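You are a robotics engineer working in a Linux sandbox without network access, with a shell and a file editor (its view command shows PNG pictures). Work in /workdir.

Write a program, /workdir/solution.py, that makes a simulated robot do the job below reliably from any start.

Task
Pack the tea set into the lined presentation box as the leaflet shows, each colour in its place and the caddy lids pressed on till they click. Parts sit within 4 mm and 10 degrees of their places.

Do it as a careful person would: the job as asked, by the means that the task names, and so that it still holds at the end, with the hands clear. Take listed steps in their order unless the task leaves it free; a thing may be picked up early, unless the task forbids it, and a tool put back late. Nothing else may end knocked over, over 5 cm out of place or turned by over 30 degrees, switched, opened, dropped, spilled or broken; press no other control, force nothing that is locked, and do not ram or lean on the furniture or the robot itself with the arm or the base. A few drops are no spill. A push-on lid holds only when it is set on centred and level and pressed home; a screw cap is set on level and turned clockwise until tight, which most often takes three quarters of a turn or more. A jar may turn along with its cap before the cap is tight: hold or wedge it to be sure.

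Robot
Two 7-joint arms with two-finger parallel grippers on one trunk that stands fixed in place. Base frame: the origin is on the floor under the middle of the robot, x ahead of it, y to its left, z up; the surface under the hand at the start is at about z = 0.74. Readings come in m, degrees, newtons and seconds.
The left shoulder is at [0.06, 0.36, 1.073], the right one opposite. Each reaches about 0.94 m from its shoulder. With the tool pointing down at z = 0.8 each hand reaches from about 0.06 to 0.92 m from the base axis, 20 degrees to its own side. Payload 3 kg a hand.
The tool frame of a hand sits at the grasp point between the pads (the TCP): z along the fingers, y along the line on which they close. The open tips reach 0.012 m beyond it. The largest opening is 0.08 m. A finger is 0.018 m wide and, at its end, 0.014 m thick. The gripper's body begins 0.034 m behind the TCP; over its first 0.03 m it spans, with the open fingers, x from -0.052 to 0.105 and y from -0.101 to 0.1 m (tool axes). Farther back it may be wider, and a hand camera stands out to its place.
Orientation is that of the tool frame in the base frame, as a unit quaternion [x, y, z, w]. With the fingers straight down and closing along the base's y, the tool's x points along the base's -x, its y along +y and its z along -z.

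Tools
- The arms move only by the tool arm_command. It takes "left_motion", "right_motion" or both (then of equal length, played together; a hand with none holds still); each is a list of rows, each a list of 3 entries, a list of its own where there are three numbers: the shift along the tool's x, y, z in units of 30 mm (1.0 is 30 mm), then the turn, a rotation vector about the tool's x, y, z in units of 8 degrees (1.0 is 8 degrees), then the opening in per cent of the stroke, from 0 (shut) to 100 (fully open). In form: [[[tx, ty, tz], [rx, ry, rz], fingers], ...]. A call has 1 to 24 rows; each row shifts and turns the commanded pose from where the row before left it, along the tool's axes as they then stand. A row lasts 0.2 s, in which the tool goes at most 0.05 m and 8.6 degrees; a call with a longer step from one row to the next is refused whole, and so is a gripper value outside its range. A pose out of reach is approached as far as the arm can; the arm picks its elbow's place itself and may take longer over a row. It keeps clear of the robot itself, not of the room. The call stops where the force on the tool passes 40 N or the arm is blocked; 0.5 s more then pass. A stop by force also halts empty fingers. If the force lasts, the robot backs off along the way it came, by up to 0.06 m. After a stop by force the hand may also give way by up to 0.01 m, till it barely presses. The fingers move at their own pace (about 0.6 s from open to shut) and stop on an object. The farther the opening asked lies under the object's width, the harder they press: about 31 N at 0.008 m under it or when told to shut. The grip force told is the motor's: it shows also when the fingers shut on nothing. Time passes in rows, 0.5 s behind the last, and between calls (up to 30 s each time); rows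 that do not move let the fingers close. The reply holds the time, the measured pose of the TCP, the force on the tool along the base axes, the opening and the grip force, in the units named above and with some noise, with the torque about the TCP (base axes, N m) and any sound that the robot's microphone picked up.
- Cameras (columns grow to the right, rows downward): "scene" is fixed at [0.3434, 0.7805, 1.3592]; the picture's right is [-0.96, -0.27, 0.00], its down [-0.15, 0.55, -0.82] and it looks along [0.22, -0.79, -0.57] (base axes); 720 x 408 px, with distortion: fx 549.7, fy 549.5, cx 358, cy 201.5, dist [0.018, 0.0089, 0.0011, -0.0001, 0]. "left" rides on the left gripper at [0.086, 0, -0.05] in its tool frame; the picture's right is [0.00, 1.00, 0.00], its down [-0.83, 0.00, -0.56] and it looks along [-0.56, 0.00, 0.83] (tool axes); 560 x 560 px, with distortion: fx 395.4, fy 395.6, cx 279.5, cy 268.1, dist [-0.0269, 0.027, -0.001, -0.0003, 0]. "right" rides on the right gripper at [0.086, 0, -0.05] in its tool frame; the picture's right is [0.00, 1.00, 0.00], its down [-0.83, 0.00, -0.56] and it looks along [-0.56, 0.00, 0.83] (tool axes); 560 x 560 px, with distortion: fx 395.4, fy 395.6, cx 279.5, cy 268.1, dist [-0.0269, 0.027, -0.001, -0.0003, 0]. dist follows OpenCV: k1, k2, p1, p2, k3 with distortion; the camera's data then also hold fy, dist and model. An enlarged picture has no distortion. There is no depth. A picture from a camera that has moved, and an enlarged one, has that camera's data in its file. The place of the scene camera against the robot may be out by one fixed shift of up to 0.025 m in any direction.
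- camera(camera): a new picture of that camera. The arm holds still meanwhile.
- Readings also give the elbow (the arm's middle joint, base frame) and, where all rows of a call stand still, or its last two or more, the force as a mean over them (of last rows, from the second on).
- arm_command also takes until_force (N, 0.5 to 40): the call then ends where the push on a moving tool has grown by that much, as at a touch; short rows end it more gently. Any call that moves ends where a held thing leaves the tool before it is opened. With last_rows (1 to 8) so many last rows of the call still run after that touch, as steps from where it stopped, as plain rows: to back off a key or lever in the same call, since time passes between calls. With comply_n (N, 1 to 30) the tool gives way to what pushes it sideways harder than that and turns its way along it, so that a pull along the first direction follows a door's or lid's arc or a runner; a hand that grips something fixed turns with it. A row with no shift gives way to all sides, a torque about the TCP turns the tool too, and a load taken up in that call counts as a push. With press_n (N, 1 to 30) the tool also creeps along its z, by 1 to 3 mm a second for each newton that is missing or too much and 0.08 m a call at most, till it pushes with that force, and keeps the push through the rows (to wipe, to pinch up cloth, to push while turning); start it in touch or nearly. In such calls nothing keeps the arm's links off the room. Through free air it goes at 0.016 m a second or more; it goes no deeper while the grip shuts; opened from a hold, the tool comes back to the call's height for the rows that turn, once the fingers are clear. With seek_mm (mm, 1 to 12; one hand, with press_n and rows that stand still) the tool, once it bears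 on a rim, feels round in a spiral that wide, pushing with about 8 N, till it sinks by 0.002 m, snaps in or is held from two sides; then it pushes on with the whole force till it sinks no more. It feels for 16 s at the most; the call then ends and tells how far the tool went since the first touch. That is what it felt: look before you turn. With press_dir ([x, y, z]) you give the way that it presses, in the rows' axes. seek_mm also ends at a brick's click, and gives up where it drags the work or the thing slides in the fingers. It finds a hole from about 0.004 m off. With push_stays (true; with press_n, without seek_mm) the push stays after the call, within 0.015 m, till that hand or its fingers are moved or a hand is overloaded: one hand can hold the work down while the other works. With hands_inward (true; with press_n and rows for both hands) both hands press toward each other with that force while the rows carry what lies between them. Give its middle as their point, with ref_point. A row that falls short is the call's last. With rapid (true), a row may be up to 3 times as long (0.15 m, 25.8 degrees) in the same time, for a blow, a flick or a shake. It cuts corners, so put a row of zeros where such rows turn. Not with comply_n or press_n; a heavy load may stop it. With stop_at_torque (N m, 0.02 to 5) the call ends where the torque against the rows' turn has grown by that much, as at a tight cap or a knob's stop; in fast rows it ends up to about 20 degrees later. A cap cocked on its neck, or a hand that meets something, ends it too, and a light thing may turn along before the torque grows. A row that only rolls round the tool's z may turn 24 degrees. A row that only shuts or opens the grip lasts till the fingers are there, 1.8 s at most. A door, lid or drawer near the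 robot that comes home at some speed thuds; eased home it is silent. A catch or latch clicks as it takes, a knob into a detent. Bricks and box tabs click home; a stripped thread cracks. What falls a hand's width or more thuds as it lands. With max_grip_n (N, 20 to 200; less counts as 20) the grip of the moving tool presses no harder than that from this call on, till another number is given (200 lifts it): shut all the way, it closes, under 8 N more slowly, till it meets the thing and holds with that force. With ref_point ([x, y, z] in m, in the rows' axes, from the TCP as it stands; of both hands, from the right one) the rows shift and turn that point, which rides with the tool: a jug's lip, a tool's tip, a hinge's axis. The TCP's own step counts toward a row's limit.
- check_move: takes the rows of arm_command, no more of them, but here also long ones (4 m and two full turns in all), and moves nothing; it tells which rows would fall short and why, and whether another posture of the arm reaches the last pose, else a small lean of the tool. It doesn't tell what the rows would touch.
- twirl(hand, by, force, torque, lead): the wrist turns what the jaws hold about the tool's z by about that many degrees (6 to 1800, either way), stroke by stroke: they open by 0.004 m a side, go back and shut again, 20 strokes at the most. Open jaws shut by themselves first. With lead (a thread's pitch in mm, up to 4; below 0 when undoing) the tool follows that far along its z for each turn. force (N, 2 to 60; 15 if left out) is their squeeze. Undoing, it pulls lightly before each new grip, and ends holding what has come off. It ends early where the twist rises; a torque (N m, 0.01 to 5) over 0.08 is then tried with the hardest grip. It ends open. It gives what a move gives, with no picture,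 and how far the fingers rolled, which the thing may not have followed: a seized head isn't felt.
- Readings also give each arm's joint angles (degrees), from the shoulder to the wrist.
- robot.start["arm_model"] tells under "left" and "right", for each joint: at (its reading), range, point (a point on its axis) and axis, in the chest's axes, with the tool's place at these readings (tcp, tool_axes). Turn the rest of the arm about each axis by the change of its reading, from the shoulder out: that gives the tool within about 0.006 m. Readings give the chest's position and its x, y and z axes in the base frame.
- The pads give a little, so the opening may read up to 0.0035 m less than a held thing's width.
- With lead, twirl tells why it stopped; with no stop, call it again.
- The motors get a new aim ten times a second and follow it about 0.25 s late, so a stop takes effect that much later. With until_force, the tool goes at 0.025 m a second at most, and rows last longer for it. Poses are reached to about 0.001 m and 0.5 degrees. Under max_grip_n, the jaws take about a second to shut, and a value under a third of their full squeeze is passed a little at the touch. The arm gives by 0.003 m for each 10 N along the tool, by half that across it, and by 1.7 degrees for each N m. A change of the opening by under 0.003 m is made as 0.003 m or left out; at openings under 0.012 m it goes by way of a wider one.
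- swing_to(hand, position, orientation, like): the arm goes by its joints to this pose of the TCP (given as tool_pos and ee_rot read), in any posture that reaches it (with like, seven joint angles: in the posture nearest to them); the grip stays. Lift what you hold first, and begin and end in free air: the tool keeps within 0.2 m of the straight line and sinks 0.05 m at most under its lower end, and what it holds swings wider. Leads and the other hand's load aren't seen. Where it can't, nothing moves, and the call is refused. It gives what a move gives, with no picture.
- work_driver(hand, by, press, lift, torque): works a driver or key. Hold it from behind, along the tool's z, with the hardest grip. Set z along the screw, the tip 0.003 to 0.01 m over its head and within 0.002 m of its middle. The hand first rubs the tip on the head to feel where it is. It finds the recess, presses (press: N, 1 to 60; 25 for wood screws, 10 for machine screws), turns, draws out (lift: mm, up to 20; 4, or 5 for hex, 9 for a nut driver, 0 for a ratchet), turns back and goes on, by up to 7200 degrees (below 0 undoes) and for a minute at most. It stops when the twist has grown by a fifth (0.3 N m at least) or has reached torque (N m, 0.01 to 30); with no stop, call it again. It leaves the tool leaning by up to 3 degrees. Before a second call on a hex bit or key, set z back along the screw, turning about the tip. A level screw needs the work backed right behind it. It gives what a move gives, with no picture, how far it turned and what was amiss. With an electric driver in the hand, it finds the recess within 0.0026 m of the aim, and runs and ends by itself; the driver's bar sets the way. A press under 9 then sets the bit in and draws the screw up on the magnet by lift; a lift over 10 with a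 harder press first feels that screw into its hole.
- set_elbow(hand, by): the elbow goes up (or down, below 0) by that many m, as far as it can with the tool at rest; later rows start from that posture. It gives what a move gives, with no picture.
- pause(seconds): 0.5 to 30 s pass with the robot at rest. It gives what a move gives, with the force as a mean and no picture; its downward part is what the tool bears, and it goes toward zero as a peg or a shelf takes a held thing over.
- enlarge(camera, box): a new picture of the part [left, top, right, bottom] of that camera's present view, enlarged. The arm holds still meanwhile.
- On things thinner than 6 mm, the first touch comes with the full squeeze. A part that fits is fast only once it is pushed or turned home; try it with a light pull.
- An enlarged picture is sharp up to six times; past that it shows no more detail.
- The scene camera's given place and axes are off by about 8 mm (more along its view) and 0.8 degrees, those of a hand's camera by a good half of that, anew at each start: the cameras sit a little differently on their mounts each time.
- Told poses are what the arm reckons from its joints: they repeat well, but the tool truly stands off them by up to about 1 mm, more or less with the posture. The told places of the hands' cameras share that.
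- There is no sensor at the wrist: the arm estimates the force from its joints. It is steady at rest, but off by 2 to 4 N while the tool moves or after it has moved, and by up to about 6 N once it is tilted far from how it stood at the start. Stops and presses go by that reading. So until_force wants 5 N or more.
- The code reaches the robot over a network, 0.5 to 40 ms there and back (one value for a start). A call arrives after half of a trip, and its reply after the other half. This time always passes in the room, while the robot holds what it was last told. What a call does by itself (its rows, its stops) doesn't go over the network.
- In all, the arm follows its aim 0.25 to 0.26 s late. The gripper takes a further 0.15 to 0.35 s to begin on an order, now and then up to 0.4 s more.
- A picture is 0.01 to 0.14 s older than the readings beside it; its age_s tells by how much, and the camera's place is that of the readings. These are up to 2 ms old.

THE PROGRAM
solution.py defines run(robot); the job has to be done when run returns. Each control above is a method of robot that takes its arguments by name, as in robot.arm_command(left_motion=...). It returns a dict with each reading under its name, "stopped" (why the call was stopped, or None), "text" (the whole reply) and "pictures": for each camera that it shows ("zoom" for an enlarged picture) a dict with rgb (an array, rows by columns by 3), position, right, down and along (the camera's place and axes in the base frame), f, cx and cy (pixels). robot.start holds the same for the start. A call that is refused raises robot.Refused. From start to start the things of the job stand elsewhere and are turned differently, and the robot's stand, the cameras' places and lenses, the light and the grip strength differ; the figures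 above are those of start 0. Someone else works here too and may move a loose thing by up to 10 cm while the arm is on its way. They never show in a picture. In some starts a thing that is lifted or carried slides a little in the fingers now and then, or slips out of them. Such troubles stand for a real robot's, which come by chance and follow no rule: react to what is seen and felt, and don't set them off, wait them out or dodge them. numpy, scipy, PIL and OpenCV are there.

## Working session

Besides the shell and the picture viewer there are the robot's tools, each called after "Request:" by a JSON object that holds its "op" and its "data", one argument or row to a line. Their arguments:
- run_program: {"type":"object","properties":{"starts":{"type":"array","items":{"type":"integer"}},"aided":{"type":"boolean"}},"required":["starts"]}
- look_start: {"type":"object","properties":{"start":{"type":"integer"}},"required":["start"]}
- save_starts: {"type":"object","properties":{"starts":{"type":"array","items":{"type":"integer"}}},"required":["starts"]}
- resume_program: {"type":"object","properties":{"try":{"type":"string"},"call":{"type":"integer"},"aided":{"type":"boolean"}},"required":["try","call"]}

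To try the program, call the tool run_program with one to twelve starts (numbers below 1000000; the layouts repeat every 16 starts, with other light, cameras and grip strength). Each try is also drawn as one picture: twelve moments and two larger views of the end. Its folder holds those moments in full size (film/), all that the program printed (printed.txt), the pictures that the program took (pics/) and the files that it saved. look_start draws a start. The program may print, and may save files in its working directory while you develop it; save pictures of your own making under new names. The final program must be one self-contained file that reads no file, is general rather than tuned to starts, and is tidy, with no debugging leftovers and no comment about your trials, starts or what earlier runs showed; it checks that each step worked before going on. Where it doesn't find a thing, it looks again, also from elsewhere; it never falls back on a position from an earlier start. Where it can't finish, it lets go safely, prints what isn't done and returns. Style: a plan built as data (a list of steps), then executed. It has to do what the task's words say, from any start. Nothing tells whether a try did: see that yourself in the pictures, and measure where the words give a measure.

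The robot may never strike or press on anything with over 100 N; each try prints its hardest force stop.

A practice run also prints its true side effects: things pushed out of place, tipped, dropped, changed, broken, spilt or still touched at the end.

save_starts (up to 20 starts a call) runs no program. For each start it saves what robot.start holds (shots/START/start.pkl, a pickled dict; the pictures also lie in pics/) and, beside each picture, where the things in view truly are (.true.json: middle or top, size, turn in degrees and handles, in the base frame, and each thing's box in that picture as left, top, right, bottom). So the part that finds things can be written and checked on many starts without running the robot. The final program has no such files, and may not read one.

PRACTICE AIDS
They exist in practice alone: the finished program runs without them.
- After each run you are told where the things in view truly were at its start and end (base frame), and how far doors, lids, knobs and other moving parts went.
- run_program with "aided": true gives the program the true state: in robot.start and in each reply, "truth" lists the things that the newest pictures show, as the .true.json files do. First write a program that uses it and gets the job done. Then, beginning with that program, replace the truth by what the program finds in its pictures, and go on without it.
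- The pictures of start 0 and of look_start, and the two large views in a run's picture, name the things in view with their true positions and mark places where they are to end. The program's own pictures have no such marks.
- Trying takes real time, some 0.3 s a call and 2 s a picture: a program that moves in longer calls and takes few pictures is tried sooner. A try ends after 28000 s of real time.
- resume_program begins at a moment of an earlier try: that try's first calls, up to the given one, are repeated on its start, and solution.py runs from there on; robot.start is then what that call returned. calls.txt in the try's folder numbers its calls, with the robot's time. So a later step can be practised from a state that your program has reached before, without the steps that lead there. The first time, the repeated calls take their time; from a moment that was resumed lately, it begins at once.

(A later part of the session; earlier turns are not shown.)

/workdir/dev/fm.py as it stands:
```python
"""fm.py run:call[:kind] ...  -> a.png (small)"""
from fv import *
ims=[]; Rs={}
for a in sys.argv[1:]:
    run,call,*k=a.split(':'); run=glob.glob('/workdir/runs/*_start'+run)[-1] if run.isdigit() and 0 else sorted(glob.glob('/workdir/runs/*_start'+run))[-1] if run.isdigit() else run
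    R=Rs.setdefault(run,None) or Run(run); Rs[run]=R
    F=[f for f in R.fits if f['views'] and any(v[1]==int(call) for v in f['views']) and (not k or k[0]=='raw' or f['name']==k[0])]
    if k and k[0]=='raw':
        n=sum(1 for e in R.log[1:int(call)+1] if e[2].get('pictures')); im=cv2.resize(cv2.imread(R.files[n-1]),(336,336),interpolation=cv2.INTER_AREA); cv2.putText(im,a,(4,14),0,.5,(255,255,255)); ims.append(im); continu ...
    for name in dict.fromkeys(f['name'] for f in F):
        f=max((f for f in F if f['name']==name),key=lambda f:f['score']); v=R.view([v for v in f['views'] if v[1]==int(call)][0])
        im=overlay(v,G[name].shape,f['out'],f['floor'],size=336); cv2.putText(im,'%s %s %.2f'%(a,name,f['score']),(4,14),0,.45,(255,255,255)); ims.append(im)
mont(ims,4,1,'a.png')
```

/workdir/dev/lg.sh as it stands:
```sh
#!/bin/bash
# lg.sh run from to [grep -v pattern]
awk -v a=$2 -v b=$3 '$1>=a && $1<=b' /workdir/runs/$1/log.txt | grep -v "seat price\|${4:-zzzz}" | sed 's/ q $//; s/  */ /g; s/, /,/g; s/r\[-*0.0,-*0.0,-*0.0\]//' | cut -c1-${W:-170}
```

View /workdir/dev/a.png

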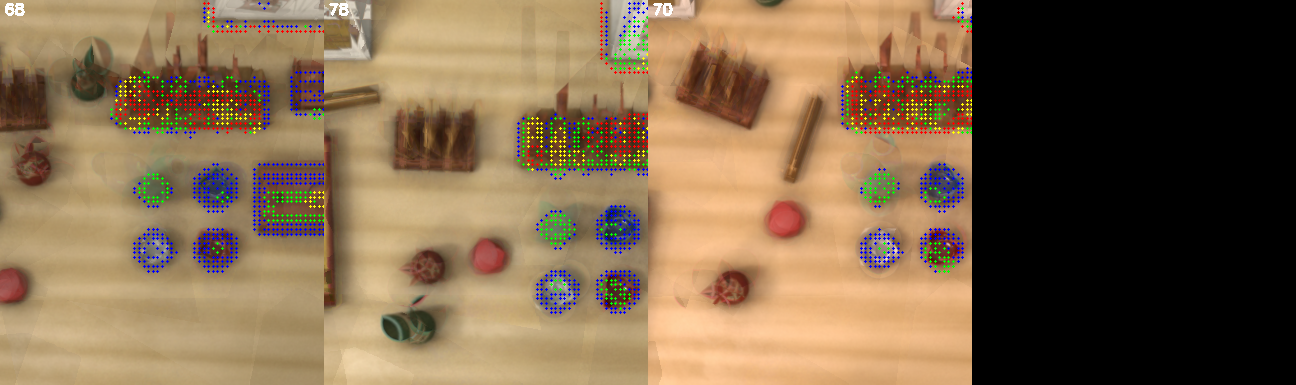

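```bash
cd /workdir/dev && export OMP_NUM_THREADS=1 OPENBLAS_NUM_THREADS=1
./lg.sh 023_start83 385 405 "held d" | cut -c1-135; echo; ./lg.sh 023_start71 309 345 "held d\|fit BOX\|fit COAS\| 80.. F\| 79.. F" | cut -c1-135; python3 fm.py 83:388:SCOOP 83:397:SCOOP 71:313:SCOOP 71:325:SCOOP 2>&1 | tail -1
```

```text
 385 750.1 fit BOX pic [380,383,385] score 0.99 seen 0.04 d[-0.0,0.2,-0.4] 
 385 750.1 fit SCOOP pic [380,383,385] score 0.35 seen 3.00 d[0.0,-4.7,0.0] r[0.0,0.0,4.6]
 385 750.1 fit SCOOP pic [380,383,385] score 0.45 seen 3.00 d[0.4,3.6,0.0] r[0.0,0.0,-4.3]
 385 750.1 STOCK 1s table 0.74 lost [] box [0.6693,-0.0472,0.7401]
 385 750.1 == CHOOSE scoop right RELAY price 17.6 [0.9,-0.391,0.763] [78.0,-0.0,-16.0] open 28.0 rough 0.6s
 386 754.2 r move n11 z 93.8 err [0.4,0.5,0.5] 0.4deg w 28.0 F [0.7,-1.1,0.0] q [-1.0,67.0,-1.0,51.0,-3.0,46.0,-78.0]
 387 754.2 fit SCOOP pic [387] score 0.60 seen 0.86 d[-0.9,-0.7,0.0] r[0.0,0.0,0.7]
 387 754.2 fit SCOOP pic [387] score 0.64 seen 0.85 d[-2.4,-0.0,0.0] 
 387 754.2 final scoop right RELAY price 17.0 [0.9,-0.392,0.763] [79.0,-0.0,-16.0] open 28.0 rough 0.5s
 388 757.2 r feel n10 z 50.2 err [0.6,-0.5,0.9] 0.2deg w 28.0 F [-1.2,-1.0,0.1]
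 389 759.8 r feel n10 z 22.5 err [-0.6,0.6,-0.8] 0.2deg w 28.0 F [1.6,0.7,1.5]
 390 760.7 r move n1 z 23.6 err [0.2,-0.1,1.1] 0.2deg w 19.5 F [1.3,-0.2,3.2]
 391 762.2 r move n5 z 52.8 err [-0.4,0.2,-0.8] 0.0deg w 19.5 F [0.7,0.5,-0.8]
 393 769.4 r move n29 z 74.7 err [0.4,0.0,1.4] 0.4deg w 19.2 F [0.0,-0.4,-1.2] q [37.0,20.0,-28.0,137.0,2.0,39.0,58.0]
 394 771.7 r feel n9 z 37.7 err [0.1,0.2,0.4] 0.3deg w 19.2 F [-2.5,-0.1,-0.3]
 395 773.8 r feel n9 STOP z 24.9 err [0.3,0.2,6.6] 0.4deg w 19.2 F [-0.4,-0.2,1.0]
 396 774.9 r move n1 z 24.6 err [-0.1,-1.0,-0.3] 0.0deg w 28.3 F [-2.1,1.2,0.9]
 397 777.1 r move n8 z 94.2 err [-0.5,0.4,-0.4] 0.0deg w 28.3 F [-1.9,1.2,-0.9]
 397 777.1 == CHOOSE scoop right direct price 2.5 [0.54,-0.36,0.764] [-50.0,-7.0,-0.0] open 30.0 0.1s
 398 778.7 r move n5 z 94.3 err [0.5,0.5,0.3] 0.4deg w 28.3 F [-3.0,-0.3,0.8]
 399 778.7 fit SCOOP pic [399] score 0.64 seen 1.00 d[3.1,-2.0,0.0] r[0.0,0.0,0.1]
 399 778.7 final scoop right direct price 2.0 [0.54,-0.364,0.764] [-50.0,-7.0,0.0] open 30.0 0.2s
 400 781.5 r feel n10 z 50.3 err [0.2,-0.2,0.3] 0.3deg w 28.3 F [-2.3,1.7,1.3]
 401 784.0 r feel n10 z 23.5 err [-1.0,1.0,-0.5] 0.4deg w 28.3 F [-0.5,-1.7,0.6]
 402 785.1 r move n1 z 23.6 err [0.1,0.0,0.1] 0.0deg w 19.0 F [0.1,-1.4,0.7]
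 403 786.6 r move n5 z 52.9 err [-0.3,-0.3,-0.7] 0.1deg w 19.0 F [-1.3,0.1,1.0]
 404 789.6 r move n12 z 76.5 err [0.6,-0.0,0.4] 0.1deg w 19.0 F [0.0,-0.1,1.5] q [40.0,30.0,-18.0,121.0,30.0,32.0,84.0]
 405 789.6 !! TROUBLE the scoop did not go in

 309 592.4 == CHOOSE scoop right RELAY price 17.2 [0.8,-0.298,0.763] [90.0,0.0,-16.0] open 28.0 rough 2.3s
 310 598.7 r move n17 z 93.0 err [-0.7,-0.1,-0.3] 0.4deg w 27.8 F [-1.2,-3.1,-1.2] q [-8.0,46.0,15.0,92.0,-23.0,29.0,-70.0]
 311 598.7 fit SCOOP pic [311] score 0.94 seen 0.85 d[-0.0,0.7,0.0] 
 311 598.7 final scoop right RELAY price 17.0 [0.8,-0.298,0.763] [90.0,0.0,-16.0] open 28.0 rough 1.5s
 312 602.7 r feel n10 z 49.4 err [0.4,-0.2,0.1] 0.4deg w 27.8 F [1.9,-1.5,-0.6]
 313 605.2 r feel n10 z 23.0 err [0.1,0.1,-0.3] 0.4deg w 27.8 F [0.7,0.4,-0.4]
 314 606.3 r move n1 z 25.8 err [0.7,0.1,2.8] 0.0deg w 15.4 F [-0.4,-0.5,2.8]
 315 607.8 r move n5 z 52.9 err [-0.8,-0.2,-2.9] 0.1deg w 15.1 F [1.4,-1.0,-3.1]
 316 609.0 r move n3 z 55.6 err [0.2,-0.2,-0.2] 0.7deg w 15.1 F [1.8,-1.8,-3.0]
 317 610.4 TEXT stopped in row 4 (right hand): the held thing left the tool; the commanded pose is now the measured one
 317 610.4 !! TROUBLE the scoop slipped out of the fingers
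 323 622.3 fit SCOOP pic [319,321,323] score 0.17 seen 2.70 d[3.4,-0.2,0.0] r[0.0,0.0,-1.4]
 323 622.3 fit SCOOP pic [319,321,323] score 0.19 seen 2.78 d[-2.9,-0.2,0.0] r[0.0,0.0,2.0]
 323 622.3 STOCK 1s table 0.74 lost [] box [0.6311,-0.0992,0.7396]
 323 622.3 == CHOOSE scoop right RELAY price 22.4 [0.817,-0.32,0.764] [147.0,-27.0,-6.0] open 76.0 rough 2.5s
 324 627.6 r move n6 z 93.8 err [-0.1,-0.5,-0.6] 0.3deg w 75.7 F [1.4,-1.1,-0.3]
 325 627.6 fit SCOOP pic [325] score 0.57 seen 1.00 d[-1.8,0.7,0.0] r[0.0,0.0,0.2]
 325 627.6 fit SCOOP pic [325] score 0.58 seen 1.00 d[0.1,-0.0,0.0] 
 325 627.6 final scoop right RELAY price 21.3 [0.814,-0.307,0.764] [147.0,-27.0,-6.0] open 76.0 rough 1.4s
 326 631.9 r feel n12 z 51.1 err [0.1,0.2,0.7] 0.4deg w 75.7 F [1.8,-2.8,-0.4]
 327 634.4 r feel n10 z 24.6 err [-0.2,-0.2,0.2] 0.2deg w 75.7 F [-0.2,-1.2,0.4]
 328 635.8 r move n1 z 28.3 err [0.8,0.5,3.7] 0.3deg w 18.6 F [-1.2,-1.6,6.1]
 329 637.1 TEXT stopped in row 5 (right hand): the held thing left the tool; the commanded pose is now the measured one
 329 637.1 !! TROUBLE the scoop slipped out of the fingers
 330 639.3 r move n8 z 120.3 err [-0.1,-0.4,0.3] 0.1deg w 0.0 F [1.4,-0.8,-0.8]
 337 653.9 fit SCOOP pic [332,334,337] score 0.24 seen 3.00 d[-1.7,0.8,0.0] r[0.0,0.0,-0.9]
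 337 653.9 STOCK 1s table 0.74 lost [] box [0.6311,-0.0992,0.7396]
 337 653.9 == CHOOSE scoop right direct price 3.8 [0.79,-0.287,0.764] [140.0,-7.0,-0.0] open 30.0 0.3s
 338 660.0 r move n22 z 94.0 err [-0.7,0.1,-0.0] 0.4deg w 29.9 F [2.0,0.1,-1.0] q [-10.0,49.0,20.0,84.0,-28.0,46.0,-118.0]
 339 660.0 fit SCOOP pic [339] score 0.58 seen 1.00 d[2.1,4.0,0.0] r[0.0,0.0,0.4]
 339 660.0 final scoop right direct price 3.3 [0.794,-0.286,0.764] [141.0,-7.0,-0.0] open 30.0 0.3s
 340 663.1 r feel n11 z 50.6 err [-0.1,0.3,0.6] 0.4deg w 29.9 F [1.1,-0.7,-0.4]
 341 665.6 r feel n10 z 24.5 err [0.7,-0.5,0.5] 0.5deg w 29.9 F [0.3,0.3,-1.2]
 342 666.7 r move n1 z 24.3 err [-0.1,0.0,-0.2] 0.0deg w 18.8 F [0.3,0.2,-1.2]
 343 668.2 r move n5 z 54.2 err [-0.1,0.4,-0.1] 0.0deg w 18.8 F [0.7,-1.1,-2.6]
 344 672.0 r move n16 z 75.8 err [0.2,0.7,0.2] 0.3deg w 18.8 F [0.0,-0.7,-1.8] q [5.0,25.0,16.0,128.0,-25.0,33.0,-48.0]
 345 672.0 !! TROUBLE the scoop did not go in
```

```bash
cd /workdir/dev && export OMP_NUM_THREADS=1 OPENBLAS_NUM_THREADS=1 && ./lg.sh 023_start83 369 379 "held d" | cut -c1-135; for r in ../runs/01[2-9]_start* ../runs/023_start*; do [ -f $r/log.txt ] && grep -B4 "left the tool" $r/log.txt | grep "move\|TEXT" | tail -n 6 | sed 's/  */ /g; s/err.*w / w /; s/ F .*//; s/; the comm.*//' | cut -c1-70 | tr '\n' '|' | sed "s|^|${r##*/} |; s/$/\n/"; done; python3 fm.py 83:372:SCOOP 83:378:raw 83:387:SCOOP 71:325:SCOOP 2>&1 | tail -1
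```

```text
 369 716.4 fit BOX pic [369] score 0.98 seen 0.14 d[0.1,0.0,0.1] 
 369 716.4 fit COASTER pic [369] score 0.82 seen 1.00 d[-0.0,-0.2,0.0] r[0.0,0.1,-0.1]
 369 716.4 fit COASTER pic [369] score 0.93 seen 1.00 d[-0.0,0.7,-1.1] r[0.0,0.1,-0.1]
 369 716.4 fit COASTER pic [369] score 0.79 seen 1.00 d[-0.0,-0.5,0.9] r[0.0,-0.1,-0.3]
 369 716.4 fit COASTER pic [369] score 0.78 seen 1.00 d[-0.0,0.1,-2.3] r[-0.0,-0.0,-0.3]
 369 716.4 == CHOOSE scoop right RELAY price 29.5 [0.941,-0.374,0.77] [168.0,-35.0,0.0] open 0.0 0.6s
 371 724.7 r move n32 z 100.1 err [0.8,1.2,0.1] 0.3deg w 0.0 F [2.4,0.4,1.4] q [-5.0,71.0,8.0,51.0,-27.0,25.0,-152.0]
 372 724.7 fit SCOOP pic [372] score 0.93 seen 0.92 d[0.2,0.1,0.0] 
 373 727.4 r move n10 z 59.8 err [-0.0,-0.3,-0.2] 0.2deg w 0.0 F [0.7,-0.1,0.1] q [-4.0,77.0,6.0,46.0,-24.0,24.0,-153.0]
 374 728.9 r feel n5 z 39.9 err [0.3,0.4,-0.1] 0.2deg w 0.0 F [0.9,0.3,1.3]
 375 732.5 r feel n14 STOP z 31.3 err [-0.1,0.1,4.3] 0.3deg w 0.0 F [1.2,0.2,2.3]
 376 737.4 r feel n22 z 26.6 err [-0.9,-0.6,-4.7] 0.1deg w 0.0 F [3.1,-0.4,1.8]
 377 739.5 r move n8 z 96.3 err [0.3,0.5,-0.3] 0.1deg w 0.0 F [1.4,0.3,0.8]
 378 739.5 fit SCOOP pic [378] score 0.16 seen 1.00 d[-1.0,-4.5,0.0] r[0.0,0.0,2.8]
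 378 739.5 fit SCOOP pic [378] score 0.30 seen 1.00 d[-2.3,2.1,0.0] r[0.0,0.0,-2.7]
 379 741.6 r move n7 z 243.7 err [0.7,0.2,0.6] 0.4deg w 80.0 F [1.7,-1.5,0.6]
019_start52  189 378.3 l move n1 z 20.6  w 44.0| 190 379.6 TEXT stopped in row 5 (left hand): the held thing left the |
019_start63  44 93.5 l move n1 z 40.9  w 48.5| 45 94.7 TEXT stopped in row 4 (left hand): the held thing left the to|
023_start71  314 606.3 r move n1 z 25.8  w 15.4| 315 607.8 r move n5 z 52.9  w 15.1| 316 609.0 r move n3 z 55.6  w 15.1| 317 610.4 TEXT stopped in row 4 (right hand): the held thing left the| 328 635.8 r move n1 z 28.3  w 18.6| 329 637.1 TEXT stopped in row 5 (right hand): the held thing left the|
023_start74  116 224.7 r move n1 z 42.1  w 45.5| 117 226.2 r move n5 z 72.4  w 45.5| 118 228.3 TEXT stopped in row 8 (right hand): the held thing left the|
023_start83  43 88.2 r move n1 z 40.4  w 49.0| 44 89.8 r move n5 z 70.1  w 49.0| 45 93.9 TEXT stopped in row 19 (right hand): the held thing left the | 188 377.5 r move n1 z 22.1  w 44.2| 189 378.8 TEXT stopped in row 5 (right hand): the held thing left the|
```

View /workdir/dev/a.png

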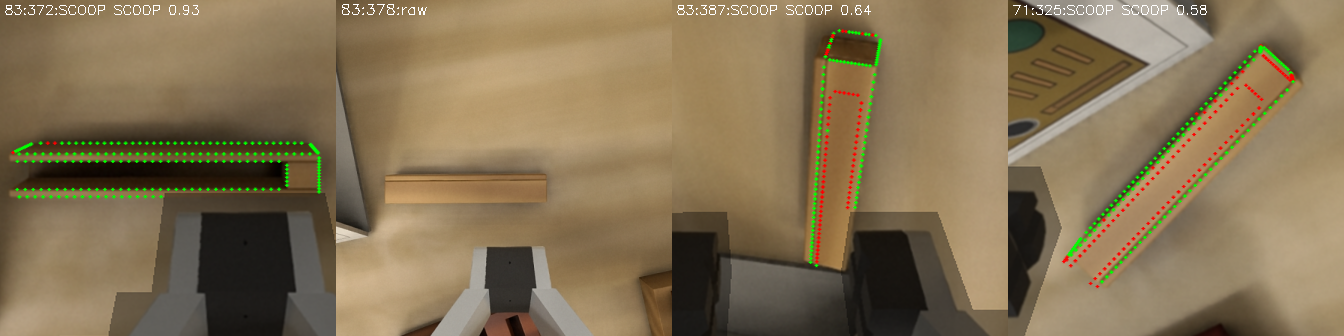

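```bash
cd /workdir; wc -l src/*; cat src/00_head*
```

```text
   149 src/00_head.py
   199 src/10_shapes.py
   180 src/15_set.py
   278 src/20_vision.py
   360 src/30_scene.py
   130 src/40_reach.py
   213 src/50_planner.py
   125 src/60_hand.py
   353 src/70_job.py
  1987 total
"""Packs the tea set into its lined presentation box, step by step as the leaflet shows."""

import contextlib
import copy
import itertools
from collections import namedtuple

import cv2
import numpy as np
from scipy.ndimage import gaussian_filter1d
from scipy.optimize import linear_sum_assignment
from scipy.spatial import cKDTree
from scipy.spatial.transform import Rotation

MM = 0.001
UP = np.array([0.0, 0.0, 1.0])
DOWN = np.diag([-1.0, 1.0, -1.0])       # the tool with its fingers down, closing along the base's y

# The gripper's body, its camera and the wrist, as boxes (lowest corner, highest corner) in the tool's frame
HAND_BOXES = np.array([
    [[-20, -101, -107], [20, 101, -34]], [[-32, -55, -107], [32, 55, -70]], [[-52, -17, -77], [-20, 17, -40]],
    [[73, -14, -80], [110, 14, -42]], [[20, -6, -100], [80, 6, -70]], [[-70, -70, -280], [70, 70, -107]]]) * MM


# ---------------------------------------------------------------------------
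# Geometry: poses are 4 x 4 matrices, angles are in degrees
# ---------------------------------------------------------------------------

def unit(vectors):
    return vectors / np.maximum(np.linalg.norm(vectors, axis=-1, keepdims=True), 1e-12)


def dot(a, b):
    return (a * b).sum(-1)


def wrap(angle):
    return (angle + 180) % 360 - 180


def frame(rotation, position):
    rotation, position = np.asarray(rotation, float), np.asarray(position, float)
    pose = np.zeros(np.broadcast_shapes(rotation.shape[:-2], position.shape[:-1]) + (4, 4))
    pose[..., :3, :3], pose[..., :3, 3], pose[..., 3, 3] = rotation, position, 1
    return pose


def turn_matrix(vectors):
    """Rotation matrices of rotation vectors that are given in degrees."""
    vectors = np.asarray(vectors, float)
    return Rotation.from_rotvec(np.radians(vectors.reshape(-1, 3))).as_matrix().reshape(vectors.shape + (3,))


def level(x, y, z, yaw=0.0):
    return frame(turn_matrix(np.multiply.outer(yaw, UP)), [x, y, z])


def inverse(pose):
    back = np.swapaxes(pose[..., :3, :3], -1, -2)
    return frame(back, -(back @ pose[..., :3, 3:])[..., 0])


def apply(pose, points):
    return points @ pose[:3, :3].T + pose[:3, 3]


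def twisted(pose, twist, pivot):
    """The pose shifted by twist[:3] and turned about the pivot by twist[3:] (radians)."""
    turn = Rotation.from_rotvec(twist[3:]).as_matrix()
    return frame(turn, pivot + twist[:3] - turn @ pivot) @ pose


def raised(pose, height):
    return frame(np.eye(3), np.multiply.outer(height, UP)) @ pose


def yaw_of(pose):
    return np.degrees(np.arctan2(pose[..., 1, 0], pose[..., 0, 0]))


def lean_of(pose):
    return np.degrees(np.arccos(np.clip(pose[..., 2, 2], -1, 1)))


def alike(poses, pose, distance, angle):
    change = inverse(pose) @ poses
    cosine = (np.trace(change[..., :3, :3], axis1=-2, axis2=-1) - 1) / 2
    return (np.linalg.norm(change[..., :3, 3], axis=-1) < distance) & (cosine > np.cos(np.radians(angle)))


def attitude(angles):
    """The tool's rotation for (yaw, pitch, roll); a positive pitch swings the fingers away from the camera."""
    yaw, pitch, roll = np.moveaxis(np.asarray(angles, float), -1, 0)
    return turn_matrix(np.multiply.outer(yaw, UP)) @ turn_matrix(np.stack([roll, -pitch, 0 * yaw], -1)) @ DOWN


def angles_of(rotation):
    """The inverse of attitude(), with the yaw between -180 and 180."""
    turn = rotation @ DOWN
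    yaw = np.degrees(np.arctan2(turn[..., 1, 0] - turn[..., 0, 1], turn[..., 0, 0] + turn[..., 1, 1]))
    swing = turn_matrix(np.multiply.outer(-yaw, UP)) @ turn
    swing = np.degrees(Rotation.from_matrix(swing.reshape(-1, 3, 3)).as_rotvec()).reshape(yaw.shape + (3,))
    return np.stack([yaw, -swing[..., 1], swing[..., 0]], -1)


def bounds(points):
    return np.array([points.min(0), points.max(0)])


def corners(box, margin=0.0):
    """The eight corners of a box that is given as (lowest corner, highest corner)."""
    return np.array(list(itertools.product(*zip(box[0] - margin, box[1] + margin))))


def finger_boxes(width):
    """Both fingers at this opening, as boxes in the tool's frame."""
    one = np.array([[[-9, 0, -8], [9, 14.5, 12]], [[-10, 1, -15], [10, 20, -8]], [[-11, 6, -34], [11, 27, -15]]]) * MM
    one[:, :, 1] += width / 2
    other = one.copy()
    other[:, :, 1] = -one[:, ::-1, 1]
    return np.vstack([one, other])


def gaps(points, tools, boxes, limit):
    """For each tool pose, the least gap between the points and boxes that ride with it, up to a limit."""
    def within(columns, low, high):
        return columns[:, ((columns > low[:, None]) & (columns < high[:, None])).all(0)]

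    least = np.full(len(tools), limit)
    if not len(tools):
        return least
    back, boxes = tools[:, :3, :3].transpose(0, 2, 1), np.asarray(boxes)
    halves, middles = (boxes[:, 1] - boxes[:, 0]) / 2, boxes.mean(1) @ back + tools[:, None, :3, 3]
    extents = (halves + limit) @ np.abs(back)
    lows, highs = (middles - extents).min(0), (middles + extents).max(0)
    nearby = within(np.ascontiguousarray(points.T), lows.min(0), highs.max(0))
    for k, half in enumerate(halves):
        near = within(nearby, lows[k], highs[k])
        for first in range(0, near.shape[1], 1000):
            local = back @ near[:, first:first + 1000] - back @ middles[:, k, :, None]
            least = np.minimum(least, (np.abs(local) - half[:, None]).max(1).min(1))
    return least


def crowding(gap):
    """The price of working with so small a gap."""
    return np.interp(gap / MM, [1.5, 2.5, 4, 7], [5, 2.2, 0.7, 0], left=np.inf)
```

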